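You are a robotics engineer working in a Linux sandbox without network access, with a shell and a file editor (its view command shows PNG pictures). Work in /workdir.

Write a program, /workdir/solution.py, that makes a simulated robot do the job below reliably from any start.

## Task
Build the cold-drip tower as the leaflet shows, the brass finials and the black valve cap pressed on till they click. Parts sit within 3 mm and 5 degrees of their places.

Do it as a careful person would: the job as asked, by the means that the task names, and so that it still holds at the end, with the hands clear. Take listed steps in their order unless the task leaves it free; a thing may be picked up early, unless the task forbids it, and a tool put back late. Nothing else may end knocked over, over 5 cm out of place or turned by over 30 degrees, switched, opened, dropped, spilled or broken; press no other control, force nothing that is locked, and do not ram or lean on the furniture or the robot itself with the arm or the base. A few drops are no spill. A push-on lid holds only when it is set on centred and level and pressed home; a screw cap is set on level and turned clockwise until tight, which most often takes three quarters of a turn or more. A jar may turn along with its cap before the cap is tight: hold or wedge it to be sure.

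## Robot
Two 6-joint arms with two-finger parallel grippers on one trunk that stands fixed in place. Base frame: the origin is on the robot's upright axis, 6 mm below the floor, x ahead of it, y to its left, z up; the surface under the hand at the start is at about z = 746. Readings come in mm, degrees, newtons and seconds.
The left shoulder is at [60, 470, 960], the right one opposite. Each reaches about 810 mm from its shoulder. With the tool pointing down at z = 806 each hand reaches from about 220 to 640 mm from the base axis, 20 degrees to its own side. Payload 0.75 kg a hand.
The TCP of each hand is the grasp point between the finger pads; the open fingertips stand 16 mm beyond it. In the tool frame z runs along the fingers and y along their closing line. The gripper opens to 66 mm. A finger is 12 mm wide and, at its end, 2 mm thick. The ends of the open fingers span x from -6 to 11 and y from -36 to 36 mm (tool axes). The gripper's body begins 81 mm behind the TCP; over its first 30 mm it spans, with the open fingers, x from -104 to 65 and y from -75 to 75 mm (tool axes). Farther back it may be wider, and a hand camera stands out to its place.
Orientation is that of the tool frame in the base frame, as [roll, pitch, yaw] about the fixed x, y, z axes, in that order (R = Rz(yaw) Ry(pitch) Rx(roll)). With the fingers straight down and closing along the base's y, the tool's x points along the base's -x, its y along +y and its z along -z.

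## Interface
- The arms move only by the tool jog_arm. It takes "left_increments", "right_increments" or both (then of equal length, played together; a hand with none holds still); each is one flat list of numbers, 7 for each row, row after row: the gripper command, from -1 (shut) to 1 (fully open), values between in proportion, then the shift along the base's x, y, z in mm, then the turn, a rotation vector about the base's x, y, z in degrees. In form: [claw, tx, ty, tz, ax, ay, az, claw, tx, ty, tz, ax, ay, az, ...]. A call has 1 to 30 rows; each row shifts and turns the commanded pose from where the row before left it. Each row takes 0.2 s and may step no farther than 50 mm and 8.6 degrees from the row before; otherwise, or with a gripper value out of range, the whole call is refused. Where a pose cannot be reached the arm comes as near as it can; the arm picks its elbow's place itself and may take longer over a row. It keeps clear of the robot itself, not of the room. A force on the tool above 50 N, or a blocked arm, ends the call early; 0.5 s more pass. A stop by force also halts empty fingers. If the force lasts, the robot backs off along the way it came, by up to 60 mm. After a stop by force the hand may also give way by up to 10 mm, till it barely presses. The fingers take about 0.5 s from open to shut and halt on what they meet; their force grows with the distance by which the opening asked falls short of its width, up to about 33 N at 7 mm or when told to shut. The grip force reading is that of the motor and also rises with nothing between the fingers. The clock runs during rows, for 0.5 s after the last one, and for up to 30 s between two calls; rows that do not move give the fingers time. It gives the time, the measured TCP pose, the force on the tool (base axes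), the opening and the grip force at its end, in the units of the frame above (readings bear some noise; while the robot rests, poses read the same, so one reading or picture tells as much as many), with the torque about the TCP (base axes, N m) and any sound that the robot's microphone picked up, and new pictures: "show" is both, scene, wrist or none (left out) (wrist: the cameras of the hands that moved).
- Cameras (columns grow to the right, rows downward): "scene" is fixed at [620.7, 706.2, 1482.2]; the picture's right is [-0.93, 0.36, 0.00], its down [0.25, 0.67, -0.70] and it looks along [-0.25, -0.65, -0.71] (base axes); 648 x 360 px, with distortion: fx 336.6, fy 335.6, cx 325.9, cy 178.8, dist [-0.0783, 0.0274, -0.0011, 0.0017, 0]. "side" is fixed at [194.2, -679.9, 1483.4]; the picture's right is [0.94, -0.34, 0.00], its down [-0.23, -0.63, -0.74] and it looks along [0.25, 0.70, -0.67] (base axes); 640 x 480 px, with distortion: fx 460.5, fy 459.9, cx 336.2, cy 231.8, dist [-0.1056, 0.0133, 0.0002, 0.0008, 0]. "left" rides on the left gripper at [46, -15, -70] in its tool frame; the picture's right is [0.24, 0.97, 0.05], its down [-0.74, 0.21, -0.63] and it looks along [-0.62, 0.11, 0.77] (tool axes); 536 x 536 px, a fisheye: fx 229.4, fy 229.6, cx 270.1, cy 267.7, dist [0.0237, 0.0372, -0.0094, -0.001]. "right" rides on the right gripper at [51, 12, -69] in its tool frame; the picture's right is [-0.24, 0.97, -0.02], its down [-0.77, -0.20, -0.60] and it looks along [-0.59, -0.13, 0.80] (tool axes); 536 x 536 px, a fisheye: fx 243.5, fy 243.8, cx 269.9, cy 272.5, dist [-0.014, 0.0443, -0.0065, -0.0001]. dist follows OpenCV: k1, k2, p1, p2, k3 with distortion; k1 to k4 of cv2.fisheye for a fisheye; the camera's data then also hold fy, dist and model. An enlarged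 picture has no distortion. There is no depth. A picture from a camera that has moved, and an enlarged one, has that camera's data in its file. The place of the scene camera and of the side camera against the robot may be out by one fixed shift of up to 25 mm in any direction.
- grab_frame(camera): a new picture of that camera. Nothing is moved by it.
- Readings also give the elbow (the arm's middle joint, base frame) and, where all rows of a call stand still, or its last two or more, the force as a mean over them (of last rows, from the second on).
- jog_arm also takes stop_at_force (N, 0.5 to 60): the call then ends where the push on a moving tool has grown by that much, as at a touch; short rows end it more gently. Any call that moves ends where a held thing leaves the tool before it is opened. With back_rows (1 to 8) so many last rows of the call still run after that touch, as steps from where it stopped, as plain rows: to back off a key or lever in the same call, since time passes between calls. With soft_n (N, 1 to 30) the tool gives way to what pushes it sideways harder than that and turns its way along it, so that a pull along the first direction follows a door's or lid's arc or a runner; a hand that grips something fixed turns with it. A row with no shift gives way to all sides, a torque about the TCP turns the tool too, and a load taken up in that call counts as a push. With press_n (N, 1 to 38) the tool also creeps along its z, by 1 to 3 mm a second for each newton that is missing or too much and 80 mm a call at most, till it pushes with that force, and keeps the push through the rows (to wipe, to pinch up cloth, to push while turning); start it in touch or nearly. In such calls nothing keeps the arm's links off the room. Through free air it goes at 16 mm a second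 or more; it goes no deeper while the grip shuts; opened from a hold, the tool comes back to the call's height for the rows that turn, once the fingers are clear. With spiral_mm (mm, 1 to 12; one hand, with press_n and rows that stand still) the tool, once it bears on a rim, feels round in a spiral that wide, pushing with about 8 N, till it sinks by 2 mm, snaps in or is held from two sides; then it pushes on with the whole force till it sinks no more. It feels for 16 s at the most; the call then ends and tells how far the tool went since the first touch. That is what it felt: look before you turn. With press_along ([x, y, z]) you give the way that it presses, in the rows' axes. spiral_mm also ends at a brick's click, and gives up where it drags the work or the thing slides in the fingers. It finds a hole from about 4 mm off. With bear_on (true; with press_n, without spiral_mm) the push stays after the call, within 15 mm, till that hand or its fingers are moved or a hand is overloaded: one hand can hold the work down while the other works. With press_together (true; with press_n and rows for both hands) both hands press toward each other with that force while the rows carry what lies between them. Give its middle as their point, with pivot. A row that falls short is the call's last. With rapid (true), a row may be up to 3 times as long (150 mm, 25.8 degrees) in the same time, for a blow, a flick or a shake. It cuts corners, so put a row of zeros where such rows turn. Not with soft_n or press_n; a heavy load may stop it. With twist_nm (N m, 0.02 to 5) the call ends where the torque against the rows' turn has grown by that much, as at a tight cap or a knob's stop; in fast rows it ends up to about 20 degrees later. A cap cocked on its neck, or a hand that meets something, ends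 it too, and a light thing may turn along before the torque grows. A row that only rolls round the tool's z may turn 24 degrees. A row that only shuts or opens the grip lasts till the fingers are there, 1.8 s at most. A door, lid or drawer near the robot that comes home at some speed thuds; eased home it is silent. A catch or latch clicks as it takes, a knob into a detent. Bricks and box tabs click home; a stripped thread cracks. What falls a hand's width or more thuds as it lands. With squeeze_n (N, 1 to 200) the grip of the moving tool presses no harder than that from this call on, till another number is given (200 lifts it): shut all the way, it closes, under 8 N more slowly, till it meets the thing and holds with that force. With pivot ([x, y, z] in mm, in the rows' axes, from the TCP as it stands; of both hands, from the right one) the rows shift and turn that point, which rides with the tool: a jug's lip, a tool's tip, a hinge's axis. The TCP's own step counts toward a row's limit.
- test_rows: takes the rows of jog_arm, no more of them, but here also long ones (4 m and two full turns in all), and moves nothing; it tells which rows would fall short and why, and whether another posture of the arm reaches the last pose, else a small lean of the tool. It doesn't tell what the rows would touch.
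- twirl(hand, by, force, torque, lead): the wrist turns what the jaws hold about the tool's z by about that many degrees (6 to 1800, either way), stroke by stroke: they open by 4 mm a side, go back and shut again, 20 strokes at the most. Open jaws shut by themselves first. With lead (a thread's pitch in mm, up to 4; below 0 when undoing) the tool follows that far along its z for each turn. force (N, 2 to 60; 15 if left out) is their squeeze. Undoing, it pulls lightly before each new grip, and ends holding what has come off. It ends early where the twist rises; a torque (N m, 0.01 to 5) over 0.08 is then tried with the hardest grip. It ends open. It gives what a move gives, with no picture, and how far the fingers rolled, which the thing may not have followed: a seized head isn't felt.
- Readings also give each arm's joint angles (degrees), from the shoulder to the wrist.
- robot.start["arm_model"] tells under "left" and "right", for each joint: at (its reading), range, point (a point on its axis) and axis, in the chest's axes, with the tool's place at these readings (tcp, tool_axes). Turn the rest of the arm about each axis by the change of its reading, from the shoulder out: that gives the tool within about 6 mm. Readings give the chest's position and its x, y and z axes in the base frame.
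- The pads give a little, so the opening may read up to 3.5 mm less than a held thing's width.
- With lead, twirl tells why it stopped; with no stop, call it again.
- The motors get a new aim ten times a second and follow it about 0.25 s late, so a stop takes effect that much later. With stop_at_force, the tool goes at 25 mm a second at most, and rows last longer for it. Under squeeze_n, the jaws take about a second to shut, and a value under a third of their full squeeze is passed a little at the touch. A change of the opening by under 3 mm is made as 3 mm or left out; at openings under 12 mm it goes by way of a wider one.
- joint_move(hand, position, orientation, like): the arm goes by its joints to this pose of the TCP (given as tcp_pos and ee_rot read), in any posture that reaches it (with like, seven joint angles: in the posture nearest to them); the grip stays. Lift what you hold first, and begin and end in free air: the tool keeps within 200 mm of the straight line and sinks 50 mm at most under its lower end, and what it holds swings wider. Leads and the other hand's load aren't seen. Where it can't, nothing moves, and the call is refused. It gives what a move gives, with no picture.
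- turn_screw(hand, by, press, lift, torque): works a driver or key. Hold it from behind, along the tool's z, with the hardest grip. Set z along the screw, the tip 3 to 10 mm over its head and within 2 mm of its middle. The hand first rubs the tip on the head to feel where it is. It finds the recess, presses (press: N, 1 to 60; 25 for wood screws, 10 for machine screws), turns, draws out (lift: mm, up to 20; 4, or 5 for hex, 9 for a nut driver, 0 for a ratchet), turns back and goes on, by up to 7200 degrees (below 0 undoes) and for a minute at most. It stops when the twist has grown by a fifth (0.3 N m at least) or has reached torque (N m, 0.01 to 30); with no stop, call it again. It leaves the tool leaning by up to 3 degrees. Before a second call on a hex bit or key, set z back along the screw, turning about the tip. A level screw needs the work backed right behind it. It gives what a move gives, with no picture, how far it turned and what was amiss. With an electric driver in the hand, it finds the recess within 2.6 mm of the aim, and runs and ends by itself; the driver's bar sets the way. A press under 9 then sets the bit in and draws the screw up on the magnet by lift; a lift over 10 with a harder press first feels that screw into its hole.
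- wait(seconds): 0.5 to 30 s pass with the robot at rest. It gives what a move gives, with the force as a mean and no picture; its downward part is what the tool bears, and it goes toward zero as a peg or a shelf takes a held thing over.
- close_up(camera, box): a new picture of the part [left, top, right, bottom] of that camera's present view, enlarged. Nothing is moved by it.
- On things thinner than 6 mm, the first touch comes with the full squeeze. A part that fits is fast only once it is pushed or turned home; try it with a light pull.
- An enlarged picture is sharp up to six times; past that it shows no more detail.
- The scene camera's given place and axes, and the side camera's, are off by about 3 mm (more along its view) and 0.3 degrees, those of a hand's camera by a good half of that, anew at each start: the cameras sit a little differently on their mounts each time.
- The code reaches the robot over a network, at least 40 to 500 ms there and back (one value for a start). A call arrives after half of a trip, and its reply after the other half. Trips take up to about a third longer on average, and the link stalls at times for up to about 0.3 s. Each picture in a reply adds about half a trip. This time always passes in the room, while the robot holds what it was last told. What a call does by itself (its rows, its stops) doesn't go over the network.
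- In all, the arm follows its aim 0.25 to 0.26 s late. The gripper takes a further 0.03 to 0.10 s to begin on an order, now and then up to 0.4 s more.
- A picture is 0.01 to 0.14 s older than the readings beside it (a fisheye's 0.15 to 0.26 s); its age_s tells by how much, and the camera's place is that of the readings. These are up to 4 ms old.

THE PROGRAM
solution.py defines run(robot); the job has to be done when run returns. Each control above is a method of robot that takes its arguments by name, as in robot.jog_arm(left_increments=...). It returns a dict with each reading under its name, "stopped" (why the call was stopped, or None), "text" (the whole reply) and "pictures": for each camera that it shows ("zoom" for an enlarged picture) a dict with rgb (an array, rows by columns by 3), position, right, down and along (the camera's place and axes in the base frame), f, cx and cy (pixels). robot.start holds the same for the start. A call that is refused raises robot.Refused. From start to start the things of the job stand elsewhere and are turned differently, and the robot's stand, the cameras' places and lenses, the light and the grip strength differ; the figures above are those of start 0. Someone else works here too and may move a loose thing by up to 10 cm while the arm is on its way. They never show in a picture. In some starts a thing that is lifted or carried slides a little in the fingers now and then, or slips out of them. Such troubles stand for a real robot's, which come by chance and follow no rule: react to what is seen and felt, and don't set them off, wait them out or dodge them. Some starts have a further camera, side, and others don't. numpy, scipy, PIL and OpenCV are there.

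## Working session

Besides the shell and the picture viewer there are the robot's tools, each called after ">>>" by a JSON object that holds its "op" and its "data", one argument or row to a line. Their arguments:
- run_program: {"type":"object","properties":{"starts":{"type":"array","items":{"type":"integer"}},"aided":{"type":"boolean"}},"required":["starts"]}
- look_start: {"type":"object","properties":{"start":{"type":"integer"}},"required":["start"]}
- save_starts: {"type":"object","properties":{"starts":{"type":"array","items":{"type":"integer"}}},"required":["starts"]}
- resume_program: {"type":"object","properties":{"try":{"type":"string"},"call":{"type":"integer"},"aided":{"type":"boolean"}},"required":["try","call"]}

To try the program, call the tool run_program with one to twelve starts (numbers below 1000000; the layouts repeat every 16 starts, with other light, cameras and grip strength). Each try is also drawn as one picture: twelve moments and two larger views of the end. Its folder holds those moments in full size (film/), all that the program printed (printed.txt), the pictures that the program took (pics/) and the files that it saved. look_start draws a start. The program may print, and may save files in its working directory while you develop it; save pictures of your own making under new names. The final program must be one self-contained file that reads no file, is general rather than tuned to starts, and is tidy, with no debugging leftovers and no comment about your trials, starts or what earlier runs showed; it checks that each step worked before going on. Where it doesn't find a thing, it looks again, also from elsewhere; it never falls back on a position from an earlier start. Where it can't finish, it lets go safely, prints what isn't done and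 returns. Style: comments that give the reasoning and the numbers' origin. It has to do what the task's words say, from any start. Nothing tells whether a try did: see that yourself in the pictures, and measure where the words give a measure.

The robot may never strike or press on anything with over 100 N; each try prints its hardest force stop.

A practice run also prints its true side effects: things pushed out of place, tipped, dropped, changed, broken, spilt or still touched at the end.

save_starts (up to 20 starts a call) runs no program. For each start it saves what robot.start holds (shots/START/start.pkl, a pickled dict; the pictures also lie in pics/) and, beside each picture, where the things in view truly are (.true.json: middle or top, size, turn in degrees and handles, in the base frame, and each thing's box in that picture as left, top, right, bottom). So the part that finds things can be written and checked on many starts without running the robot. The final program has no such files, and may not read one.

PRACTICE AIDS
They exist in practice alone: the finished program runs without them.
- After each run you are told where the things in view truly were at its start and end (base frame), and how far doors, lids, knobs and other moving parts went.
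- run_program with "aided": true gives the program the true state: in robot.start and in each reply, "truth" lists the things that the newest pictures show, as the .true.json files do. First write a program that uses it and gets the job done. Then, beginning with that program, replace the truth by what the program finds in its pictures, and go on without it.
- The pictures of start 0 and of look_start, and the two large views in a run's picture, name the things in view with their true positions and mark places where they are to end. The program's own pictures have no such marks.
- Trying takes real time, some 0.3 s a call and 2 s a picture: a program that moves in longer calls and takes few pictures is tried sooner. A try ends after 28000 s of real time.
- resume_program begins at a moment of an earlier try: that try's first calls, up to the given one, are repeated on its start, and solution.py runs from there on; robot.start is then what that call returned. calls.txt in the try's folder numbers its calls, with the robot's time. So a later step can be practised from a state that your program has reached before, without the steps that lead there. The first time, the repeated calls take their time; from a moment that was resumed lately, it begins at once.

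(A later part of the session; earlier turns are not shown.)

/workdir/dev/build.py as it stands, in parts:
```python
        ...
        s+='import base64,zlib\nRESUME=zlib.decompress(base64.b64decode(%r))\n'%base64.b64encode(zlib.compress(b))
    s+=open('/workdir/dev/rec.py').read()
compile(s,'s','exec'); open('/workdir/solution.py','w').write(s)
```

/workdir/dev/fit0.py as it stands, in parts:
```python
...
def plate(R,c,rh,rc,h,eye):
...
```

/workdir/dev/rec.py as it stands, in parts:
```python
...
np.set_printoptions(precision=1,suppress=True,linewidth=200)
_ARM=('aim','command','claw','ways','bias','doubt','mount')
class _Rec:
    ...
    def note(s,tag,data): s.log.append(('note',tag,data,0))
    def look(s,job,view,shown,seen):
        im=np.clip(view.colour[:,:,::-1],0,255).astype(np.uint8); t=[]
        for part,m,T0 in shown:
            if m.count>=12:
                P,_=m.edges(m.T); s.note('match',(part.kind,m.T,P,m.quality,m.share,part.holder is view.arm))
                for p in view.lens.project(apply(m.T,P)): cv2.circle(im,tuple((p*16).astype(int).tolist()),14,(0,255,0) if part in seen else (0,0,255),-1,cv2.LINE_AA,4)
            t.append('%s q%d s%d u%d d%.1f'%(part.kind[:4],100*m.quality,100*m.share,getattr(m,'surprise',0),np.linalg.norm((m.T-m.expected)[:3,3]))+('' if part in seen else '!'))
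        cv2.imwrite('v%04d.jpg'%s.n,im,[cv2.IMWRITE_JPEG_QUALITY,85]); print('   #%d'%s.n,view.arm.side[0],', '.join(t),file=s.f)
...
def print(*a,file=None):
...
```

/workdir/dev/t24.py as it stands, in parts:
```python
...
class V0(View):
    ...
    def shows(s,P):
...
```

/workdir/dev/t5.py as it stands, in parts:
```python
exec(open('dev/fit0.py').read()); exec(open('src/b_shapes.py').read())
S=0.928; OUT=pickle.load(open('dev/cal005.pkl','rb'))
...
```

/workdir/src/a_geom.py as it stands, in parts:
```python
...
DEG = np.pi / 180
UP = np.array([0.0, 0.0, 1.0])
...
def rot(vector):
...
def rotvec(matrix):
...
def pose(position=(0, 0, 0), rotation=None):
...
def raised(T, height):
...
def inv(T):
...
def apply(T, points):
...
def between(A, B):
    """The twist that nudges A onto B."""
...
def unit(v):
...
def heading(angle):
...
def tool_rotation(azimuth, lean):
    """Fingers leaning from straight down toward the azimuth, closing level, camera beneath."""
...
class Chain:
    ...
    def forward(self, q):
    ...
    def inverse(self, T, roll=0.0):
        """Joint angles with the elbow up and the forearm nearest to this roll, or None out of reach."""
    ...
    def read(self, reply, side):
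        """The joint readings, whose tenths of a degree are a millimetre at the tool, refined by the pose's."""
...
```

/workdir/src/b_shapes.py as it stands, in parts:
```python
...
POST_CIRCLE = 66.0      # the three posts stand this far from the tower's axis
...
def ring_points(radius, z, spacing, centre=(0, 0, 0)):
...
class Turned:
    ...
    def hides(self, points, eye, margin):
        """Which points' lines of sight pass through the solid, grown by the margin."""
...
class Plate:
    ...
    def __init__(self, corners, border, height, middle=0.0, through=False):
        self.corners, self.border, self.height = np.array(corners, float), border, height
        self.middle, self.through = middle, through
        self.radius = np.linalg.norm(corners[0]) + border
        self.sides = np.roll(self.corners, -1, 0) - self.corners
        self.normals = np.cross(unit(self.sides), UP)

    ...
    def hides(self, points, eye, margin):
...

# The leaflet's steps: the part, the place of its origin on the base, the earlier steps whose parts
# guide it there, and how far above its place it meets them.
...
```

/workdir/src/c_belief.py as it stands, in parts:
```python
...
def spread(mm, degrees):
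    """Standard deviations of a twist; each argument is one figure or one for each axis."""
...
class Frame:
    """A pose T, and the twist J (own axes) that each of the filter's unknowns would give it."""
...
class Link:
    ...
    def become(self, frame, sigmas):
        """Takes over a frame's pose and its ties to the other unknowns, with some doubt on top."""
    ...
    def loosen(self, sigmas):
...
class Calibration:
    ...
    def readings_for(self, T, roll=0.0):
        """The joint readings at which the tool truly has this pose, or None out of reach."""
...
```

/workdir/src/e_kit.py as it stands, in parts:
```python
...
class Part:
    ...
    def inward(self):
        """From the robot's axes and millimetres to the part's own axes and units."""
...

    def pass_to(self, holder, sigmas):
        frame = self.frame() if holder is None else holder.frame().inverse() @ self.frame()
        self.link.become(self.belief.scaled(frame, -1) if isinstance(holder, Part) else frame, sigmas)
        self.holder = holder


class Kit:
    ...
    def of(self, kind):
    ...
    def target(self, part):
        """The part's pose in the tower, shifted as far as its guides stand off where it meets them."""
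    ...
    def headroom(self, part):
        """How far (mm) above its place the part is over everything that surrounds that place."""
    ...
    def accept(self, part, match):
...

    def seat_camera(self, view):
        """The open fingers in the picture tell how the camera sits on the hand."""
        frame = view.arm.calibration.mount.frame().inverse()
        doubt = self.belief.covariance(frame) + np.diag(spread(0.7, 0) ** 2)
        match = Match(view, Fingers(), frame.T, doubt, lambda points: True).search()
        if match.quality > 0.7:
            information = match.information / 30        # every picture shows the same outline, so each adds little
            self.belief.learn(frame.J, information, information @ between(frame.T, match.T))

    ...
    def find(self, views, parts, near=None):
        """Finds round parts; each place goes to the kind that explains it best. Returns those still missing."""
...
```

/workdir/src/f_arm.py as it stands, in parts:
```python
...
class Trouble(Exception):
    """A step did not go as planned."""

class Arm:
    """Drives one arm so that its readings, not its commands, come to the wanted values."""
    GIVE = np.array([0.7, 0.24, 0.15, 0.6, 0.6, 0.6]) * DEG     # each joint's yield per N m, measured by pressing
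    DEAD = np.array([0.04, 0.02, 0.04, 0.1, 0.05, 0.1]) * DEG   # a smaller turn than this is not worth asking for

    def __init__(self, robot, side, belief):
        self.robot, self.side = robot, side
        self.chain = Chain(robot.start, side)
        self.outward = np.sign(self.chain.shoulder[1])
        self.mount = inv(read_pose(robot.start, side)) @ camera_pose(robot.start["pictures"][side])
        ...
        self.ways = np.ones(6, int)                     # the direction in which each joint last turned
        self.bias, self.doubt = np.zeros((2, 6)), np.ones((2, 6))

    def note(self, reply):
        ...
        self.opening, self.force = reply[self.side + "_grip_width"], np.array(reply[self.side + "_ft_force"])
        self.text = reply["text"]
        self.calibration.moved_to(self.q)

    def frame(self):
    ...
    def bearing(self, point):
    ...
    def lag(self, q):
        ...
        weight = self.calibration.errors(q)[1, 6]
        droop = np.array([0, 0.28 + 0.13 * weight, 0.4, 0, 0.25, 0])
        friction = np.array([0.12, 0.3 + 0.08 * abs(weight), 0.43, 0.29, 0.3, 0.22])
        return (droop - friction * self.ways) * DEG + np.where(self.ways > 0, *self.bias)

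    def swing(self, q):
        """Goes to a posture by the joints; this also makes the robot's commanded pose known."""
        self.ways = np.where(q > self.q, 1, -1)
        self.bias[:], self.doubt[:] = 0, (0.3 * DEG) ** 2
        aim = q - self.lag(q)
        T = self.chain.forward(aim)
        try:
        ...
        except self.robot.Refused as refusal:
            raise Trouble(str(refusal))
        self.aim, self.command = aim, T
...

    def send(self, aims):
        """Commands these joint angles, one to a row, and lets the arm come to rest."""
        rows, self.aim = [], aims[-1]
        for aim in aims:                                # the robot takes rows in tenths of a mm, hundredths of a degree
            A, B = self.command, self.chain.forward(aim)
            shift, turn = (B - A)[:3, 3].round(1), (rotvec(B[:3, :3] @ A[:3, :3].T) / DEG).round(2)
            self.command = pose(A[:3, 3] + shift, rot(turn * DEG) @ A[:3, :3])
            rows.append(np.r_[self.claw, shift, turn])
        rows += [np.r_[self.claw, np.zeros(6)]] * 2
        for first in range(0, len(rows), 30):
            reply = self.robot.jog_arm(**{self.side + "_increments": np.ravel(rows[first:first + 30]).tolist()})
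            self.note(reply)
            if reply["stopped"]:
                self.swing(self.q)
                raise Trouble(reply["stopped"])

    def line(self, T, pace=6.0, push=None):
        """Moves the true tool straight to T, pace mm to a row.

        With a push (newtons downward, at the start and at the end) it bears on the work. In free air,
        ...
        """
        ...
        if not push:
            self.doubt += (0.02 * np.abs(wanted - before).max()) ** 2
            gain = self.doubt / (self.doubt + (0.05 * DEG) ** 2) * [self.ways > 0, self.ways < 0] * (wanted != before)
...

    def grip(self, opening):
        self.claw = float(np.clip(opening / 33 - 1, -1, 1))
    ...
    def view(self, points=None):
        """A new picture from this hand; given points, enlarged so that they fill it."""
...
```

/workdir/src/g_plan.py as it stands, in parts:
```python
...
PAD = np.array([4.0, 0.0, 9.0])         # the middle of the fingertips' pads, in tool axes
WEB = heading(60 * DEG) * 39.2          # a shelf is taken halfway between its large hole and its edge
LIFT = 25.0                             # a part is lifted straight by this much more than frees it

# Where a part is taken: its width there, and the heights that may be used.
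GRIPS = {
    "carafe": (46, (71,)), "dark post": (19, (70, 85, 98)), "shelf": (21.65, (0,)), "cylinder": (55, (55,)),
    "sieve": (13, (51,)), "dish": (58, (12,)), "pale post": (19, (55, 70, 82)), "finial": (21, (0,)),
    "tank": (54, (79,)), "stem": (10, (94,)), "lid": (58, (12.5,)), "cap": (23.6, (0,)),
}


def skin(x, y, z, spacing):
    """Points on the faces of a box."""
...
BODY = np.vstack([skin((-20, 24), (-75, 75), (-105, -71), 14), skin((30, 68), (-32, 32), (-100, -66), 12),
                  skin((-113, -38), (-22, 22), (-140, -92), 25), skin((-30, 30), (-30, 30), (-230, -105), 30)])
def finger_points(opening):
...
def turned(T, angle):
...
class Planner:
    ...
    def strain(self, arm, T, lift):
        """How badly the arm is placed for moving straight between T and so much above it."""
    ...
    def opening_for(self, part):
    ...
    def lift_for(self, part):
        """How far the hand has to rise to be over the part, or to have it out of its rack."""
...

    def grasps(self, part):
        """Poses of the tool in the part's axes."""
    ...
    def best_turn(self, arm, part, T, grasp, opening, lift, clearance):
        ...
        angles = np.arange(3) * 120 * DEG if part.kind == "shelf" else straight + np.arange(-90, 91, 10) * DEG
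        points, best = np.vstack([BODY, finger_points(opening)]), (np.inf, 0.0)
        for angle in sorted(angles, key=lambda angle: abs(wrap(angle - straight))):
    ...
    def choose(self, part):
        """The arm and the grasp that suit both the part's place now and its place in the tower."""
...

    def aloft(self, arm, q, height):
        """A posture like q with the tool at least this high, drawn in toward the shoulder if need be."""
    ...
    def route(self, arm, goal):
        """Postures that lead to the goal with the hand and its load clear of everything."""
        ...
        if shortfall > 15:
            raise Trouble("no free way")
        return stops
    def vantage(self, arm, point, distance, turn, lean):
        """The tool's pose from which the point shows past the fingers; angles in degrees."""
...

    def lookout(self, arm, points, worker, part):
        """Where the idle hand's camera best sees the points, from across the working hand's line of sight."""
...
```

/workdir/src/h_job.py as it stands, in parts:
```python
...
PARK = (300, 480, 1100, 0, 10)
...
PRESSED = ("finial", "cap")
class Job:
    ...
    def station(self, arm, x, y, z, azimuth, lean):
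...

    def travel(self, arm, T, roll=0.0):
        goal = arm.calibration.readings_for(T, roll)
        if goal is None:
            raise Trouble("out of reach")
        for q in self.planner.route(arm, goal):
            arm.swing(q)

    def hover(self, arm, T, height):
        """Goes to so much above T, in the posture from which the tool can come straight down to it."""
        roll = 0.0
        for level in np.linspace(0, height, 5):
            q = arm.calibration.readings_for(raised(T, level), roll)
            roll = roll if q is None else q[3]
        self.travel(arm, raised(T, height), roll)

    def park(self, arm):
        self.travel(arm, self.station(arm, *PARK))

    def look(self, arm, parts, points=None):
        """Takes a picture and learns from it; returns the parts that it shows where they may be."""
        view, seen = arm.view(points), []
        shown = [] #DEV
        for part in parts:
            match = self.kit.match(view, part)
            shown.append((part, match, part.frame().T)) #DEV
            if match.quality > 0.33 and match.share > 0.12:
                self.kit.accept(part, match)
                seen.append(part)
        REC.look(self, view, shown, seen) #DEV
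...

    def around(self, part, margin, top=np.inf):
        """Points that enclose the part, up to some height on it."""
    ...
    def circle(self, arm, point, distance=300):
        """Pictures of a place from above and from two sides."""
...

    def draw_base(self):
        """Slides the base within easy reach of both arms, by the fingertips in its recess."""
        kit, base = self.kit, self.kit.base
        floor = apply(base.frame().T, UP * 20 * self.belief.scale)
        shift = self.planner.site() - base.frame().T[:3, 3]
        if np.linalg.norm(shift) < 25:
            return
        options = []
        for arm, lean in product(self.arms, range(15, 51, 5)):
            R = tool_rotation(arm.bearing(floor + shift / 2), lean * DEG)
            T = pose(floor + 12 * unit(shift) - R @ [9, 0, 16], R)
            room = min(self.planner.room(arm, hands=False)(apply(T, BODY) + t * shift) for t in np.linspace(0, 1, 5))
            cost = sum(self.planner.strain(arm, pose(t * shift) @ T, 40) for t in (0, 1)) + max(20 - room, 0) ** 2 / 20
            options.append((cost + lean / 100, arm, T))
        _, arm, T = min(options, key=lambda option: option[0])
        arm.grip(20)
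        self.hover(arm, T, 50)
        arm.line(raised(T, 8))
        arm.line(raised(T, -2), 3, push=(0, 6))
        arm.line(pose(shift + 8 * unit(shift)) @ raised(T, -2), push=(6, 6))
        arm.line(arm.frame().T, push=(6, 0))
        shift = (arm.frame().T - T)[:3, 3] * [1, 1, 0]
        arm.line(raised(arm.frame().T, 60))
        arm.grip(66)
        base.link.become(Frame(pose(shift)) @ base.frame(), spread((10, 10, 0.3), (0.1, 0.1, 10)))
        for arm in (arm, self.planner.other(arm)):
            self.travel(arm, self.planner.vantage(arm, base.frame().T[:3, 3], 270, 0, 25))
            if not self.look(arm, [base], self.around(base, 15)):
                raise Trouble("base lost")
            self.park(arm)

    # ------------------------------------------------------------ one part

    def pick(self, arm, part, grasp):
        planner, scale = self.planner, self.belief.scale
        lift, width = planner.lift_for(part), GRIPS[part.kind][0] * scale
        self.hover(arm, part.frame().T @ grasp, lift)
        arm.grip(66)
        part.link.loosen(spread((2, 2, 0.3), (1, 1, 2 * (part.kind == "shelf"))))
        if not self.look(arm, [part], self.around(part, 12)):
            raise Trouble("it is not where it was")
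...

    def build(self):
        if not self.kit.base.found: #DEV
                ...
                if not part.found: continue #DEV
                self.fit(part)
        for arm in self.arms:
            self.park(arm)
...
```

```bash
cd /workdir && python3 - <<'EOF'
import re
def sub(f,pairs):
    s=open(f).read()
    for a,b in pairs:
        assert s.count(a)==1,(f,a,s.count(a)); s=s.replace(a,b)
    open(f,'w').write(s)
open('dev/ed.py','w').write('''def sub(f,*pairs):
    f='/workdir/'+f; s=open(f).read()
    for a,b in zip(pairs[::2],pairs[1::2]):
        if isinstance(a,tuple):
            assert s.count(a[0])==1,(f,a,s.count(a[0])); i=s.index(a[0]); j=s.index(a[1],i+1) if a[1] else len(s); s=s[:i]+b+s[j:]
        else:
            assert s.count(a)==1,(f,a,s.count(a)); s=s.replace(a,b)
    open(f,'w').write(s)
''')
EOF
python3 - <<'EOF'
import sys; sys.path.insert(0,'/workdir/dev'); from ed import sub
sub('src/f_arm.py',
"        self.bias, self.doubt = np.zeros((2, 6)), np.ones((2, 6))\n","        self.bias = np.zeros(6)\n",
"""0.4, 0, 0.25, 0])
        friction = np.array([0.12, 0.3 + 0.08 * abs(weight), 0.43, 0.29, 0.3, 0.22])
        return (droop - friction * self.ways) * DEG + np.where(self.ways > 0, *self.bias)""",
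"""0.4, 0, 0.2, 0])
        friction = np.array([0.09, 0.27 + 0.08 * abs(weight), 0.4, 0.18, 0.21, 0.14])
        return (droop - friction * self.ways) * DEG + self.bias""",
"        self.bias[:], self.doubt[:] = 0, (0.3 * DEG) ** 2\n","        self.bias *= 0.7\n",
('    def send','    def line'),'''    def send(self, aims):
        """Commands these joint angles, one to a row, and lets the arm come to rest."""
        rows, self.aim = [], aims[-1]
        for aim in aims:
            A, B = self.command, self.chain.forward(aim)
            shift, turn = (B - A)[:3, 3], rotvec(B[:3, :3] @ A[:3, :3].T) / DEG
            count = int(max(np.linalg.norm(shift) / 20, np.linalg.norm(turn) / 5)) + 1
            shift, turn = (shift / count).round(1), (turn / count).round(2)     # as the robot itself rounds them
            self.command = pose(A[:3, 3] + count * shift, rot(count * turn * DEG) @ A[:3, :3])
            rows += [np.r_[self.claw, shift, turn]] * count
        rows += [np.r_[self.claw, np.zeros(6)]] * 2
        for first in range(0, len(rows), 30):
            reply = self.robot.jog_arm(**{self.side + "_increments": np.ravel(rows[first:first + 30]).tolist()})
            self.note(reply)
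            if reply["stopped"]:
                self.swing(self.q)
                raise Trouble(reply["stopped"])

''',
("            self.doubt += (0.02 * np.abs","    def grip"),"""            self.bias += 0.35 * np.clip(self.q - wanted, -DEG / 2, DEG / 2) * (wanted != before)

""")
sub('src/b_shapes.py',
"""        self.radius = np.linalg.norm(corners[0]) + border
""","""        self.radius = np.linalg.norm(corners[0]) + border
        self.web = heading(60 * DEG) * (middle + POST_CIRCLE / 2 + border) / 2      # between the middle and an edge
""")
sub('src/e_kit.py',
"    def pass_to(",'''    def doubt(self, mm, degrees):
        """A spread for this part; the turn of a round one about its own axis is of no concern."""
        return spread(mm, degrees) * [1, 1, 1, 1, 1, isinstance(self.shape, Plate)]

    def pass_to(''',
"    def seat_camera(",'''    def spot(self, view, part):
        """Learns the part's pose from a picture, allowing that it was nudged; tells whether it shows."""
        least = FAINT.get(part.kind, 0.4)
        match, kept = self.match(view, part), self.belief.P.copy()
        if match.share > 0.12 and match.quality < 1.4 * least:
            part.link.loosen(part.doubt(4, 4) if part.holder else part.doubt((5, 5, 0.5), (0.5, 0.5, 4)))
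            wider = self.match(view, part)
            if wider.quality > 1.2 * max(match.quality, least):
                match = wider
                match.wide = True #DEV
            else:
                self.belief.P = kept
        seen = match.share > 0.12 and match.quality > least
        view.shown = getattr(view, "shown", []) + [(part, match, part.frame().T)] #DEV
        if seen:
            self.accept(part, match)
        return seen

    def seat_camera(''')
sub('src/b_shapes.py',"# The leaflet's steps",'''# Glass has faint edges: a match of this quality will do for it.
FAINT = {"carafe": 0.22, "cylinder": 0.3, "tank": 0.28}

# The leaflet's steps''')
sub('dev/rec.py',"'bias','doubt','mount'","'bias','mount'","+('' if part in seen else '!')","+('' if part in seen else '!')+'W'*hasattr(m,'wide')")
sub('src/g_plan.py',
"WEB = heading(60 * DEG) * 39.2          # a shelf is taken halfway between its large hole and its edge\n","",
('GRIPS = {','def skin'),'''GRIPS = {
    "carafe": (46.4, (71,)), "dark post": (19, (70, 85, 100)), "shelf": (21.65, (0,)), "cylinder": (55, (55,)),
    "sieve": (12.8, (51,)), "dish": (58, (12,)), "pale post": (19, (55, 70, 84)), "finial": (21, (11,)),
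    "tank": (54.4, (78,)), "stem": (10, (97,)), "lid": (58, (12,)), "cap": (24.2, (8,)), "base": (21.75, (0,)),
}


''',
('    def grasps','        points, best = np'),'''    def grasps(self, part, floor=1.8):
        """Poses of the tool in the part's axes, with their costs; the fingertips stay above the floor given."""
        flat, scale = isinstance(part.shape, Plate), self.belief.scale
        for lean, azimuth, height in product(range(5, 76, 5), (150, -30) if flat else (0,), GRIPS[part.kind][1]):
            R = tool_rotation(azimuth * DEG, lean * DEG)
            lowest = floor - ((finger_points(0) - PAD) @ R[2]).min()
            point = (part.shape.web * scale if flat else 0) + UP * max(height * scale, lowest)
            yield pose(point - R @ PAD, R), ((lean - 30) / 40) ** 2 + height / 100

    def best_turn(self, arm, part, T, grasp, opening, lift, clearance):
        """The best of the turns about its own axis that leave the part the same, as (cost, angle)."""
        now = T @ grasp
        straight = arm.bearing(now[:3, 3]) - np.arctan2(-now[0, 1], now[1, 1])
        angles = np.arange(3) * 120 * DEG if isinstance(part.shape, Plate) else straight + np.arange(-90, 91, 10) * DEG
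''',
'    def aloft(','''    def tow(self, shift):
        """The arm and the grasp, one fingertip in the recess and one outside, for sliding the base this far."""
        base, options = self.kit.base, []
        for arm in self.kit.arms:
            clearance = self.room(arm, skip=base, hands=False)
            for grasp, cost in self.grasps(base, self.kit.parts[1].place[2] * self.belief.scale):
                taking, angle = self.best_turn(arm, base, base.frame().T, grasp, 40, 40, clearance)
                grasp = turned(pose(), angle) @ grasp
                T = base.frame().T @ grasp
                room = min([clearance(apply(T, BODY) + t * shift) for t in np.linspace(0, 1, 5)]
                           + [base.shape.distance(apply(grasp, BODY) / self.belief.scale).min()])
                cost += taking + self.strain(arm, pose(shift) @ T, 40) + (max(20 - room, 0) / 4) ** 2
                options.append((cost, arm, grasp))
        cost, arm, grasp = min(options, key=lambda option: option[0])
        if cost == np.inf:
            raise Trouble("no hand reaches the base")
        return arm, grasp

    def aloft(''',
('    def lookout',None),'''    def lookouts(self, arm, part, worker):
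        """Poses, best first, from which the idle hand sees the part's place across the working hand's sight."""
        points = apply(self.kit.target(part), ring_points(min(part.shape.radius, POST_CIRCLE), part.entry + 5, 20)[0])
        clearance, middle, options = self.room(arm, hands=False), points.mean(0), []
        hand = np.vstack([BODY, finger_points(66)])
        busy = cKDTree(np.vstack([apply(raised(worker, height), hand) for height in (0, 50, 100)]))
        solids = [(other.shape, other.inward()) for other in self.kit.parts if other.found and other is not part]
        for distance, turn, lean in product((200, 240, 290, 350), range(-45, 46, 15), (35, 45, 55, 65)):
            T = self.vantage(arm, middle, distance, turn, lean)
            cost = distance / 100 + 2 * (T[:3, 1] @ worker[:3, 1]) ** 2 + ((lean - 50) / 20) ** 2 + self.strain(arm, T, 0) / 10
            if cost < np.inf and min(clearance(apply(T, hand)), busy.query(apply(T, hand[::3]))[0].min() - 35) > 40:
                eye = apply(T, arm.mount[:3, 3])
                hidden = [shape.hides(apply(X, points + 12 * unit(eye - middle)), apply(X, eye), 2) for shape, X in solids]
                options.append((cost + 6 * np.any(hidden, 0).mean(), T))
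        return [T for _, T in sorted(options, key=lambda option: option[0])]


''')
sub('src/h_job.py',
('    def travel','    def hover'),'''    def travel(self, arm, T, roll=0.0):
        """Goes to a pose by a free way; the other hand, if empty and in the way, makes room."""
        goal, other = arm.calibration.readings_for(T, roll), self.planner.other(arm)
        if goal is None:
            raise Trouble("out of reach")
        try:
            self.follow(arm, goal)
        except Barred:
            if other.held:
                raise
            print("  barred") #DEV
            self.follow(other, other.chain.inverse(self.station(other, *PARK)))
            self.follow(arm, goal)

    def follow(self, arm, goal):
        if np.abs(goal - arm.q).max() > DEG:
            for q in self.planner.route(arm, goal):
                arm.swing(q)

    def watch(self, helper, part, worker):
        """Brings the idle hand's camera to where it sees the part go in."""
        for T in self.planner.lookouts(helper, part, worker)[::4]:
            try:
                return self.travel(helper, T)
            except Barred:
                continue

''',
('        view, seen = arm.view','    def around'),'''        view = arm.view(points)
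        seen = [part for part in parts if self.kit.spot(view, part)]
        REC.look(self, view, view.shown, seen) #DEV
        return seen

''',
('    def draw_base','    def build'),'''    def draw_base(self):
        """Slides the base within easy reach of both arms."""
        base, site = self.kit.base, self.planner.site()
        for _ in range(4):
            shift = (site - base.frame().T[:3, 3]) * [1, 1, 0]
            print("shift", shift) #DEV
            if np.linalg.norm(shift) < 25:
                return
            arm, grasp = self.planner.tow(shift)
            self.approach(arm, base, grasp)
            arm.line(base.frame().T @ grasp, 2, push=(0, 4))
            print("  at grasp", (arm.frame().T - base.frame().T @ grasp)[:3, 3], "lean %.0f" % (np.arccos(-grasp[2, 2]) / DEG)) #DEV
            before = arm.frame().T
            try:
                self.close_on(arm, base)
                arm.line(pose(shift) @ before, 4, push=(1, 1))
                print("  towed", (arm.frame().T - pose(shift) @ before)[:3, 3], arm.opening, arm.force) #DEV
                arm.line(pose((arm.frame().T - before)[:3, 3] * [1, 1, 0]) @ before, push=(1, 1))
            except Trouble as trouble:
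                print("The base slipped:", trouble)
            moved = (arm.frame().T - before)[:3, 3] * [1, 1, 0]
            base.link.become(Frame(pose(moved)) @ base.frame(), spread((8, 8, 0.3), (0.1, 0.1, 6)))
            arm.grip(self.planner.opening_for(base))
            arm.line(raised(arm.frame().T, 50))
            arm.grip(66)
            for eye in (arm, self.planner.other(arm)):
                self.travel(eye, self.planner.vantage(eye, base.frame().T[:3, 3], 270, 0, 30))
                if not self.look(eye, [base], self.around(base, 15)):
                    raise Trouble("base lost")
                self.park(eye)

    # ------------------------------------------------------------ one part

    def approach(self, arm, part, grasp):
        """Brings the open fingers to just above the grasp, looking at the part on the way."""
        lift, opening = self.planner.lift_for(part), self.planner.opening_for(part)
        self.hover(arm, part.frame().T @ grasp, lift)
        part.link.loosen(part.doubt((2, 2, 0.5), (0.5, 0.5, 2)))
        if not self.look(arm, [part], self.around(part, 12)):
            raise Trouble("it is not where it was")
        if opening < 63:
            arm.grip(opening)
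        arm.line(raised(part.frame().T @ grasp, lift - LIFT + 12))
        if not self.look(arm, [part], self.around(part, 6)):
            raise Trouble("it is not where it was")
        arm.line(raised(part.frame().T @ grasp, 15), 4)
        arm.line(raised(part.frame().T @ grasp, 7), 3)

    def close_on(self, arm, part):
        arm.grip(0)
        print("  opening %.1f of %.1f" % (arm.opening, GRIPS[part.kind][0] * self.belief.scale)) #DEV
        if not -5 < arm.opening - GRIPS[part.kind][0] * self.belief.scale < 3:      # the pads give by up to 3.5 mm
            raise Trouble("the fingers did not get it")

    def pick(self, arm, part, grasp):
        self.approach(arm, part, grasp)
        arm.line(part.frame().T @ grasp, 2, push=(0, 0))
        print("  at grasp", (arm.frame().T - part.frame().T @ grasp)[:3, 3]) #DEV
        self.close_on(arm, part)
        part.pass_to(arm, spread(0, 0))
        arm.held = part
        aside = apply(part.link.T @ grasp, PAD)[1]      # the shutting fingers have centred it between them
        part.link.become(Frame(pose([0, -aside, 0])) @ part.link.frame(), part.doubt(1.5, 2))
        arm.line(raised(arm.frame().T, LIFT + 15), 4)
        self.look(arm, [part], self.around(part, 8))

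    def place(self, arm, helper, part):
        kit, planner = self.kit, self.planner
        cost, berth = planner.berth(arm, part, inv(part.link.T), planner.room(arm, hands=False))
        entry, guides = part.entry * self.belief.scale, kit.guides(part)
        deck = [plate for plate in [kit.base] + kit.of("shelf") if plate is kit.base or plate.holder is kit.base][-1]
        marks = [deck] * (deck not in guides) + guides
        if cost == np.inf: print("  no berth") #DEV

        def tool(height):
            return raised(kit.target(part) @ berth, height - berth[2, 3]) @ inv(part.link.T)

        def miss():
            return (part.frame().T - kit.target(part))[:3, 3]

        def sight(margin):
            part.link.loosen(part.doubt(margin / 4, margin / 4))
            kit.base.link.loosen(spread((1, 1, 0), (0, 0, 0.5)) * margin / 8)
            for eye in (arm, helper):
                mouth = apply(kit.target(part), ring_points(part.shape.radius + 20, entry - 20, 20)[0])
                self.look(eye, marks + [part], np.vstack([self.around(part, margin), mouth]))
            print("  miss", miss() - UP * entry, "tilt", part.frame().T[:2, 2] / DEG) #DEV

        def sinks(height):
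            for push in (0, 2.5):
                arm.line(tool(height), 2, push=(0, push))
                print("  down %.0f" % height, miss() - UP * height, arm.force) #DEV
                if miss()[2] < height + 2.5:
                    return True
            return False

        self.hover(arm, tool(0), kit.headroom(part) + 30)
        self.watch(helper, part, tool(0))
        sight(10)
        for _ in range(6):
            arm.line(tool(entry + 10), 4)
            sight(4)
            for _ in range(3):
                arm.line(tool(entry + 6), 2)
                arm.line(tool(entry + 2.5), 2)
                print("  near", miss() - UP * entry) #DEV
                if np.hypot(*miss()[:2]) < 1.0:
                    break
                arm.line(tool(entry + 10), 4)
            depths = np.linspace(max(entry - 5, 0), berth[2, 3], int(entry / 12) + 2)
            if all(sinks(height) for height in depths):
                break
            print("stuck", part.kind, miss() - UP * entry) #DEV
            sight(6)
        else:
            raise Trouble("it does not go in")
        if not berth[2, 3]:
            arm.line(tool(0), 2, push=(0, 2.5))
        print("  in", miss(), arm.force) #DEV
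        if part.kind in PRESSED:
            for push in range(6, 35, 4):
                arm.line(tool(0), 2, push=(push - 4, push))
                print("  press", push, miss(), arm.force, arm.sounds) #DEV
                if arm.sounds: break #DEV
            arm.line(arm.frame().T, 2, push=(push, 0))
            arm.sounds = [] #DEV
        part.link.loosen(part.doubt(1, 1))
        self.look(helper, marks + [part], self.around(part, 15))
        print("  seated", miss()) #DEV
        arm.grip(GRIPS[part.kind][0] * self.belief.scale + 7)
        arm.held, part.holder = None, kit.base
        part.link.become(Frame(pose(part.place)), part.doubt((1, 1, 3), (1, 1, 0.3)))
        arm.line(raised(arm.frame().T, planner.lift_for(part) + 10), 5)
        arm.grip(66)
        kit.base.link.loosen(spread((1.5, 1.5, 0), (0, 0, 1)))
        for eye in (helper, arm):
            self.look(eye, marks + [part], self.around(part, 35))
        print("  left at", between(pose(part.place), part.link.T) / spread(1, 1)) #DEV

    def fit(self, part):
        arm, grasp, worker = self.planner.choose(part)
        helper = self.planner.other(arm)
        print(part.kind, arm.side, "lean %.0f" % (np.arccos(-grasp[2, 2]) / DEG), "cost %.1f" % self.planner.cost) #DEV
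        self.watch(helper, part, worker)
        self.worker = arm
        self.pick(arm, part, grasp)
        self.place(arm, helper, part)

    def recover(self, part):
        arm, near = self.worker, part.frame().T[:3, 3]
        if arm.held and arm.opening > 5:
            raise Trouble("still held")
        print("lost at", near - UP * self.belief.table) #DEV
        arm.held, part.holder, part.found = None, None, False
        arm.line(raised(arm.frame().T, 30))
        arm.grip(66)
        near[2] = self.belief.table + 30
        if self.kit.find(self.circle(arm, near, 280), [part], near):
            raise Trouble("not found")

''',
"                self.fit(part)\n","""                for _ in range(3):
                    try:
                        self.fit(part)
                        break
                    except Trouble as trouble:
                        print(part.kind, trouble, REC.n) #DEV
                        self.recover(part)
                else:
                    raise Trouble("gave up")
""")
sub('src/f_arm.py','class Arm:','''class Barred(Trouble):
    """There is no free way to a pose; nothing has moved."""


class Arm:''',"raise Trouble(str(refusal))","raise Barred(str(refusal))",
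'''        self.text = reply["text"]
''','''        self.sounds = getattr(self, "sounds", []) + [l for l in reply["text"].split("\\n") if "sound" in l or "click" in l]
''')
sub('src/g_plan.py','raise Trouble("no free way")','raise Barred("no free way")')
EOF
python3 dev/build.py
```

```text
(no output)
```

>>> {"op": "run_program", "data": {
  "starts": [0,2,4,5,10,13],
  "aided": true
}}

```text
start 0: the program ran to its end; ended at 339 s after 199 calls; force stops 0; side effects: tower low is still touched; picture: runs/016_start0/film.png
truly, at the start (base frame, mm): drip tower base middle [481.0, 73.0, 757.0], turned 71.0 degrees; dark post middle [501.0, 466.0, 813.0], turned 48.0 degrees; pale post middle [427.0, 460.0, 815.0], turned 156.0 degrees; dark post middle [507.0, 415.0, 813.0], turned -68.0 degrees; pale post middle [443.0, 390.0, 815.0], turned 86.0 degrees; dark post middle [513.0, 364.0, 813.0], turned 170.0 degrees; pale post middle [435.0, 350.0, 815.0], turned -112.0 degrees; tower shelf middle [336.0, 385.0, 777.0], turned -83.0 degrees; tower shelf middle [478.0, -255.0, 777.0], turned -66.0 degrees; drip carafe middle [556.0, -80.0, 797.0], turned -130.0 degrees; grounds cylinder middle [483.0, -114.0, 793.0], turned -163.0 degrees; drip sieve middle [495.0, 282.0, 787.0], turned -176.0 degrees; shower dish middle [401.0, -145.0, 769.0], turned 62.0 degrees; water tank middle [592.0, -157.0, 800.0], turned 13.0 degrees; valve stem middle [454.0, 315.0, 803.0], turned 12.0 degrees; tank lid middle [500.0, -391.0, 754.0], turned 46.0 degrees
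truly, at the end (base frame, mm): drip tower base middle [388.0, 42.0, 757.0], turned 73.0 degrees; dark post middle [445.0, 76.0, 831.0], turned 0.0 degrees; pale post middle [427.0, 460.0, 815.0], turned 156.0 degrees; dark post middle [507.0, 415.0, 813.0], turned -68.0 degrees; pale post middle [443.0, 390.0, 815.0], turned 86.0 degrees; dark post middle [513.0, 364.0, 813.0], turned 170.0 degrees; pale post middle [435.0, 350.0, 815.0], turned -112.0 degrees; tower shelf middle [336.0, 385.0, 777.0], turned -83.0 degrees; tower shelf middle [478.0, -255.0, 777.0], turned -66.0 degrees; drip carafe middle [403.0, 38.0, 801.0], turned -112.0 degrees; grounds cylinder middle [483.0, -114.0, 793.0], turned -163.0 degrees; drip sieve middle [495.0, 282.0, 787.0], turned -176.0 degrees; shower dish middle [401.0, -145.0, 769.0], turned 62.0 degrees; water tank middle [592.0, -157.0, 800.0], turned 13.0 degrees; valve stem middle [454.0, 315.0, 803.0], turned 12.0 degrees; tank lid middle [500.0, -391.0, 754.0], turned 46.0 degrees
missing ['finial'] scale 0.927
shift [-100.  -40.    0.]
shift [-7.5 -8.9 -0. ]
stuck dark post [ 3.8 -1.8 -1.8]
stuck dark post [ 2.3 -2.3 -1.8]
stuck dark post [ 1.6 -1.7 -1.5]
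stuck dark post [ 2.3 -1.6 -0.9]
stuck dark post [ 2.  -2.  -1.1]
stuck dark post [ 1.6 -1.2 -1.3]
dark post it does not go in 199
oes not go in")
<run_path>.Trouble: it does not go in

During handling of the above exception, another exception occurred:

Traceback (most recent call last):
  File "solution.py", line 1824, in run
    try: _run(R)
         ~~~~^^^
  File "solution.py", line 1770, in run
    job.build()
    ~~~~~~~~~^^
  File "solution.py", line 1760, in build
    self.recover(part)
    ~~~~~~~~~~~~^^^^^^
  File "solution.py", line 1737, in recover
    raise Trouble("still held")
<run_path>.Trouble: still held

real 389 s, in calls 317 s, cpu 47, calls 199

start 2: the program ran to its end; ended at 234 s after 129 calls; force stops 0; side effects: dish soap tipped; dish soap on the floor; dish soap was pushed out of place; dish soap was dropped, not set down; picture: runs/016_start2/film.png
truly, at the start (base frame, mm): drip tower base middle [520.0, 74.0, 748.0], turned -85.0 degrees; dark post middle [597.0, 464.0, 812.0], turned 163.0 degrees; pale post middle [545.0, 451.0, 815.0], turned 127.0 degrees; dark post middle [599.0, 406.0, 812.0], turned -108.0 degrees; pale post middle [535.0, 403.0, 815.0], turned -109.0 degrees; dark post middle [601.0, 347.0, 812.0], turned -23.0 degrees; pale post middle [533.0, 366.0, 815.0], turned -100.0 degrees; tower shelf middle [400.0, 387.0, 770.0], turned -88.0 degrees; tower shelf middle [402.0, -259.0, 770.0], turned -95.0 degrees; drip carafe middle [571.0, -214.0, 794.0], turned 136.0 degrees; grounds cylinder middle [456.0, -82.0, 790.0], turned 98.0 degrees; drip sieve middle [588.0, 260.0, 783.0], turned 18.0 degrees; shower dish middle [610.0, -317.0, 762.0], turned -27.0 degrees; water tank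 middle [574.0, -104.0, 798.0], turned -66.0 degrees; valve stem middle [528.0, 296.0, 800.0], turned 76.0 degrees; tank lid middle [336.0, -128.0, 761.0], turned -130.0 degrees
truly, at the end (base frame, mm): drip tower base middle [431.0, 87.0, 748.0], turned -64.0 degrees; dark post middle [597.0, 464.0, 812.0], turned 163.0 degrees; pale post middle [545.0, 451.0, 815.0], turned 127.0 degrees; dark post middle [599.0, 406.0, 812.0], turned -108.0 degrees; pale post middle [535.0, 403.0, 815.0], turned -109.0 degrees; dark post middle [601.0, 347.0, 812.0], turned -23.0 degrees; pale post middle [533.0, 366.0, 815.0], turned -100.0 degrees; tower shelf middle [400.0, 387.0, 770.0], turned -88.0 degrees; tower shelf middle [402.0, -259.0, 770.0], turned -95.0 degrees; drip carafe middle [571.0, -214.0, 794.0], turned 136.0 degrees; grounds cylinder middle [456.0, -82.0, 790.0], turned 98.0 degrees; drip sieve middle [588.0, 260.0, 783.0], turned 18.0 degrees; shower dish middle [610.0, -317.0, 762.0], turned -27.0 degrees; water tank middle [574.0, -104.0, 798.0], turned -66.0 degrees; valve stem middle [528.0, 296.0, 800.0], turned 76.0 degrees; tank lid middle [336.0, -128.0, 761.0], turned -130.0 degrees
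missing [] scale 1.077
shift [-110.  -10.    0.]
The base slipped: stopped in row 29 (left hand): the held thing left the tool; the commanded pose is now the measured one
shift [-48.9 -20.3  -0. ]
shift [-29.3 -21.    0. ]
shift [-22.1 -23.9  -0. ]
carafe it is not where it was 121
lost at [364.8 649.4   0.1]
ere it was")
<run_path>.Trouble: it is not where it was

During handling of the above exception, another exception occurred:

Traceback (most recent call last):
  File "solution.py", line 1824, in run
    try: _run(R)
         ~~~~^^^
  File "solution.py", line 1770, in run
    job.build()
    ~~~~~~~~~^^
  File "solution.py", line 1760, in build
    self.recover(part)
    ~~~~~~~~~~~~^^^^^^
  File "solution.py", line 1744, in recover
    raise Trouble("not found")
<run_path>.Trouble: not found

real 272 s, in calls 184 s, cpu 54, calls 129

start 4: the program ran to its end; ended at 341 s after 192 calls; force stops 0; side effects: tower low is still touched; picture: runs/016_start4/film.png
truly, at the start (base frame, mm): drip tower base middle [591.0, -47.0, 755.0], turned -106.0 degrees; dark post middle [681.0, 353.0, 817.0], turned 53.0 degrees; pale post middle [600.0, 359.0, 819.0], turned -22.0 degrees; dark post middle [678.0, 296.0, 817.0], turned -66.0 degrees; pale post middle [592.0, 310.0, 819.0], turned -46.0 degrees; dark post middle [675.0, 239.0, 817.0], turned 58.0 degrees; pale post middle [606.0, 255.0, 819.0], turned 66.0 degrees; tower shelf middle [457.0, 292.0, 776.0], turned -154.0 degrees; tower shelf middle [399.0, -352.0, 776.0], turned 22.0 degrees; drip carafe middle [589.0, -205.0, 799.0], turned 143.0 degrees; grounds cylinder middle [469.0, -210.0, 795.0], turned 94.0 degrees; drip sieve middle [671.0, 132.0, 788.0], turned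 -81.0 degrees; shower dish middle [373.0, -173.0, 768.0], turned -165.0 degrees; water tank middle [591.0, -313.0, 803.0], turned 45.0 degrees; valve stem middle [600.0, 197.0, 805.0], turned -133.0 degrees; tank lid middle [598.0, -413.0, 767.0], turned 115.0 degrees
truly, at the end (base frame, mm): drip tower base middle [464.0, -13.0, 755.0], turned -106.0 degrees; dark post middle [511.0, -32.0, 837.0], turned 46.0 degrees; pale post middle [600.0, 359.0, 819.0], turned -22.0 degrees; dark post middle [678.0, 296.0, 817.0], turned -66.0 degrees; pale post middle [592.0, 310.0, 819.0], turned -46.0 degrees; dark post middle [675.0, 239.0, 817.0], turned 58.0 degrees; pale post middle [606.0, 255.0, 819.0], turned 66.0 degrees; tower shelf middle [457.0, 292.0, 776.0], turned -154.0 degrees; tower shelf middle [399.0, -352.0, 776.0], turned 22.0 degrees; drip carafe middle [448.0, -7.0, 803.0], turned 166.0 degrees; grounds cylinder middle [469.0, -210.0, 795.0], turned 94.0 degrees; drip sieve middle [671.0, 132.0, 788.0], turned -81.0 degrees; shower dish middle [373.0, -173.0, 768.0], turned -165.0 degrees; water tank middle [591.0, -313.0, 803.0], turned 45.0 degrees; valve stem middle [600.0, 197.0, 805.0], turned -133.0 degrees; tank lid middle [598.0, -413.0, 767.0], turned 115.0 degrees
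missing ['finial'] scale 1.033
shift [-140.   30.    0.]
The base slipped: stopped in row 5 (right hand): the held thing left the tool; the commanded pose is now the measured one
shift [-45.5  23.8  -0. ]
shift [-13.1  -1.6   0. ]
stuck dark post [ 2.9 -1.8 -1.8]
stuck dark post [ 2.7 -3.6 -2.9]
stuck dark post [ 0.5 -0.6 -1.9]
stuck dark post [ 2.7 -2.9 -2.6]
stuck dark post [ 3.3 -1.5 -1.8]
stuck dark post [ 0.8 -2.2 -1.5]
dark post it does not go in 192
oes not go in")
<run_path>.Trouble: it does not go in

During handling of the above exception, another exception occurred:

Traceback (most recent call last):
  File "solution.py", line 1824, in run
    try: _run(R)
         ~~~~^^^
  File "solution.py", line 1770, in run
    job.build()
    ~~~~~~~~~^^
  File "solution.py", line 1760, in build
    self.recover(part)
    ~~~~~~~~~~~~^^^^^^
  File "solution.py", line 1737, in recover
    raise Trouble("still held")
<run_path>.Trouble: still held

real 410 s, in calls 307 s, cpu 61, calls 192

start 5: the program ran to its end; ended at 312 s after 185 calls; force stops 0; side effects: tower low is still touched; picture: runs/016_start5/film.png
truly, at the start (base frame, mm): drip tower base middle [467.0, -9.0, 762.0], turned -71.0 degrees; dark post middle [533.0, 367.0, 823.0], turned -117.0 degrees; pale post middle [467.0, 338.0, 825.0], turned -44.0 degrees; dark post middle [544.0, 313.0, 823.0], turned 16.0 degrees; pale post middle [477.0, 286.0, 825.0], turned -99.0 degrees; dark post middle [556.0, 258.0, 823.0], turned 9.0 degrees; pale post middle [479.0, 250.0, 825.0], turned 142.0 degrees; tower shelf middle [378.0, 278.0, 781.0], turned -166.0 degrees; tower shelf middle [383.0, -340.0, 783.0], turned -90.0 degrees; drip carafe middle [564.0,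 -179.0, 805.0], turned -131.0 degrees; grounds cylinder middle [469.0, -183.0, 801.0], turned -97.0 degrees; drip sieve middle [566.0, 167.0, 795.0], turned 16.0 degrees; shower dish middle [358.0, -165.0, 775.0], turned 127.0 degrees; water tank middle [535.0, -293.0, 809.0], turned -7.0 degrees; valve stem middle [496.0, 199.0, 812.0], turned -156.0 degrees; tank lid middle [553.0, -499.0, 758.0], turned -51.0 degrees
truly, at the end (base frame, mm): drip tower base middle [427.0, -26.0, 762.0], turned -72.0 degrees; dark post middle [473.0, -15.0, 843.0], turned -145.0 degrees; pale post middle [467.0, 338.0, 825.0], turned -44.0 degrees; dark post middle [544.0, 313.0, 823.0], turned 16.0 degrees; pale post middle [477.0, 286.0, 825.0], turned -99.0 degrees; dark post middle [556.0, 258.0, 823.0], turned 9.0 degrees; pale post middle [479.0, 250.0, 825.0], turned 142.0 degrees; tower shelf middle [378.0, 278.0, 781.0], turned -166.0 degrees; tower shelf middle [383.0, -340.0, 783.0], turned -90.0 degrees; drip carafe middle [411.0, -31.0, 809.0], turned -110.0 degrees; grounds cylinder middle [469.0, -183.0, 801.0], turned -97.0 degrees; drip sieve middle [566.0, 167.0, 795.0], turned 16.0 degrees; shower dish middle [358.0, -165.0, 775.0], turned 127.0 degrees; water tank middle [535.0, -293.0, 809.0], turned -7.0 degrees; valve stem middle [496.0, 199.0, 812.0], turned -156.0 degrees; tank lid middle [553.0, -499.0, 758.0], turned -51.0 degrees
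missing [] scale 1.013
shift [-50. -10.   0.]
shift [-8.7  6.2  0. ]
stuck dark post [ 2.4 -2.4 -2. ]
stuck dark post [ 0.9 -2.1 -2. ]
stuck dark post [ 1.8 -3.  -1.9]
stuck dark post [ 1.2 -1.  -2.4]
stuck dark post [ 1.3 -2.6 -1.3]
stuck dark post [ 1.7 -1.8 -1.6]
dark post it does not go in 185
oes not go in")
<run_path>.Trouble: it does not go in

During handling of the above exception, another exception occurred:

Traceback (most recent call last):
  File "solution.py", line 1824, in run
    try: _run(R)
         ~~~~^^^
  File "solution.py", line 1770, in run
    job.build()
    ~~~~~~~~~^^
  File "solution.py", line 1760, in build
    self.recover(part)
    ~~~~~~~~~~~~^^^^^^
  File "solution.py", line 1737, in recover
    raise Trouble("still held")
<run_path>.Trouble: still held

real 389 s, in calls 282 s, cpu 58, calls 185

start 10: the program ran to its end; ended at 532 s after 340 calls; force stops 0; side effects: tower shelf is still touched; picture: runs/016_start10/film.png
truly, at the start (base frame, mm): drip tower base middle [515.0, -5.0, 748.0], turned -77.0 degrees; dark post middle [678.0, 383.0, 812.0], turned -59.0 degrees; pale post middle [603.0, 412.0, 815.0], turned 88.0 degrees; dark post middle [675.0, 324.0, 812.0], turned -14.0 degrees; pale post middle [615.0, 299.0, 815.0], turned 153.0 degrees; dark post middle [672.0, 265.0, 812.0], turned 20.0 degrees; pale post middle [586.0, 255.0, 815.0], turned 112.0 degrees; tower shelf middle [488.0, 327.0, 771.0], turned -49.0 degrees; tower shelf middle [448.0, -348.0, 771.0], turned -82.0 degrees; drip carafe middle [615.0, -293.0, 794.0], turned -108.0 degrees; grounds cylinder middle [489.0, -161.0, 790.0], turned -119.0 degrees; drip sieve middle [666.0, 174.0, 783.0], turned 112.0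 degrees; shower dish middle [568.0, -398.0, 762.0], turned 30.0 degrees; water tank middle [597.0, -154.0, 798.0], turned 60.0 degrees; valve stem middle [594.0, 221.0, 801.0], turned -130.0 degrees; tank lid middle [391.0, -175.0, 761.0], turned -171.0 degrees
truly, at the end (base frame, mm): drip tower base middle [482.0, 19.0, 748.0], turned -72.0 degrees; dark post middle [451.0, -56.0, 817.0], turned -121.0 degrees; pale post middle [603.0, 412.0, 815.0], turned 88.0 degrees; dark post middle [414.0, 60.0, 817.0], turned -59.0 degrees; pale post middle [615.0, 299.0, 815.0], turned 153.0 degrees; dark post middle [534.0, 35.0, 817.0], turned 0.0 degrees; pale post middle [586.0, 255.0, 815.0], turned 112.0 degrees; tower shelf middle [486.0, 24.0, 895.0], turned -73.0 degrees; tower shelf middle [448.0, -348.0, 771.0], turned -82.0 degrees; drip carafe middle [465.0, 14.0, 798.0], turned -76.0 degrees; grounds cylinder middle [489.0, -161.0, 790.0], turned -119.0 degrees; drip sieve middle [666.0, 174.0, 783.0], turned 112.0 degrees; shower dish middle [568.0, -398.0, 762.0], turned 30.0 degrees; water tank middle [597.0, -154.0, 798.0], turned 60.0 degrees; valve stem middle [594.0, 221.0, 801.0], turned -130.0 degrees; tank lid middle [391.0, -175.0, 761.0], turned -171.0 degrees
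missing [] scale 1.074
shift [-50.  20.   0.]
shift [-16.6  -2.7  -0. ]
stuck carafe [ 0.1  2.  -0.7]
stuck dark post [ 3.7 -2.6 -1.2]
stuck dark post [ 0.8 -2.5 -1.2]
stuck dark post [ 2.3 -3.1 -0.1]
stuck dark post [ 2.3 -2.2 -1.8]
stuck shelf [ 1.5 -1.3 -1.3]
stuck shelf [ 1.3 -1.5 -1. ]
stuck shelf [ 0.7 -1.3 -1.3]
stuck shelf [ 1.6 -0.8 -1. ]
stuck shelf [ 0.9 -1.  -0.6]
stuck shelf [ 2.3 -2.8 -0.7]
shelf it does not go in 340
oes not go in")
<run_path>.Trouble: it does not go in

During handling of the above exception, another exception occurred:

Traceback (most recent call last):
  File "solution.py", line 1824, in run
    try: _run(R)
         ~~~~^^^
  File "solution.py", line 1770, in run
    job.build()
    ~~~~~~~~~^^
  File "solution.py", line 1760, in build
    self.recover(part)
    ~~~~~~~~~~~~^^^^^^
  File "solution.py", line 1737, in recover
    raise Trouble("still held")
<run_path>.Trouble: still held

real 665 s, in calls 536 s, cpu 80, calls 340

start 13: the program ran to its end; ended at 331 s after 191 calls; force stops 0; side effects: tower low is still touched; picture: runs/016_start13/film.png
truly, at the start (base frame, mm): drip tower base middle [433.0, 9.0, 746.0], turned -78.0 degrees; dark post middle [613.0, 381.0, 801.0], turned 11.0 degrees; pale post middle [568.0, 374.0, 804.0], turned 179.0 degrees; dark post middle [608.0, 330.0, 801.0], turned -156.0 degrees; pale post middle [540.0, 350.0, 804.0], turned 172.0 degrees; dark post middle [602.0, 280.0, 801.0], turned 9.0 degrees; pale post middle [548.0, 309.0, 804.0], turned 150.0 degrees; tower shelf middle [457.0, 322.0, 765.0], turned -115.0 degrees; tower shelf middle [272.0, -289.0, 765.0], turned -104.0 degrees; drip carafe middle [424.0, -273.0, 785.0], turned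 -133.0 degrees; grounds cylinder middle [358.0, -197.0, 782.0], turned 170.0 degrees; drip sieve middle [602.0, 173.0, 776.0], turned -49.0 degrees; shower dish middle [280.0, -149.0, 758.0], turned 18.0 degrees; water tank middle [450.0, -191.0, 789.0], turned -118.0 degrees; valve stem middle [533.0, 245.0, 791.0], turned 132.0 degrees; tank lid middle [377.0, -444.0, 742.0], turned 106.0 degrees
truly, at the end (base frame, mm): drip tower base middle [410.0, 7.0, 746.0], turned -82.0 degrees; dark post middle [450.0, 8.0, 819.0], turned -28.0 degrees; pale post middle [568.0, 375.0, 804.0], turned 179.0 degrees; dark post middle [608.0, 330.0, 801.0], turned -156.0 degrees; pale post middle [540.0, 350.0, 804.0], turned 172.0 degrees; dark post middle [602.0, 280.0, 801.0], turned 9.0 degrees; pale post middle [548.0, 309.0, 804.0], turned 150.0 degrees; tower shelf middle [457.0, 322.0, 765.0], turned -115.0 degrees; tower shelf middle [272.0, -289.0, 765.0], turned -104.0 degrees; drip carafe middle [395.0, 6.0, 789.0], turned -106.0 degrees; grounds cylinder middle [358.0, -197.0, 782.0], turned 170.0 degrees; drip sieve middle [602.0, 173.0, 776.0], turned -49.0 degrees; shower dish middle [280.0, -149.0, 758.0], turned 18.0 degrees; water tank middle [450.0, -191.0, 789.0], turned -118.0 degrees; valve stem middle [533.0, 245.0, 791.0], turned 132.0 degrees; tank lid middle [377.0, -444.0, 742.0], turned 106.0 degrees
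missing [] scale 0.928
shift [-40.  10.   0.]
shift [-16.1   9.9  -0. ]
stuck dark post [ 2.5 -3.6 -2.6]
stuck dark post [ 2.5 -3.7 -2.6]
stuck dark post [ 2.7 -3.1 -2.7]
stuck dark post [ 3.1 -3.6 -2.9]
stuck dark post [ 1.1 -2.3 -2.4]
stuck dark post [ 1.6 -2.1 -2.1]
dark post it does not go in 191
oes not go in")
<run_path>.Trouble: it does not go in

During handling of the above exception, another exception occurred:

Traceback (most recent call last):
  File "solution.py", line 1824, in run
    try: _run(R)
         ~~~~^^^
  File "solution.py", line 1770, in run
    job.build()
    ~~~~~~~~~^^
  File "solution.py", line 1760, in build
    self.recover(part)
    ~~~~~~~~~~~~^^^^^^
  File "solution.py", line 1737, in recover
    raise Trouble("still held")
<run_path>.Trouble: still held

real 399 s, in calls 314 s, cpu 48, calls 191
```

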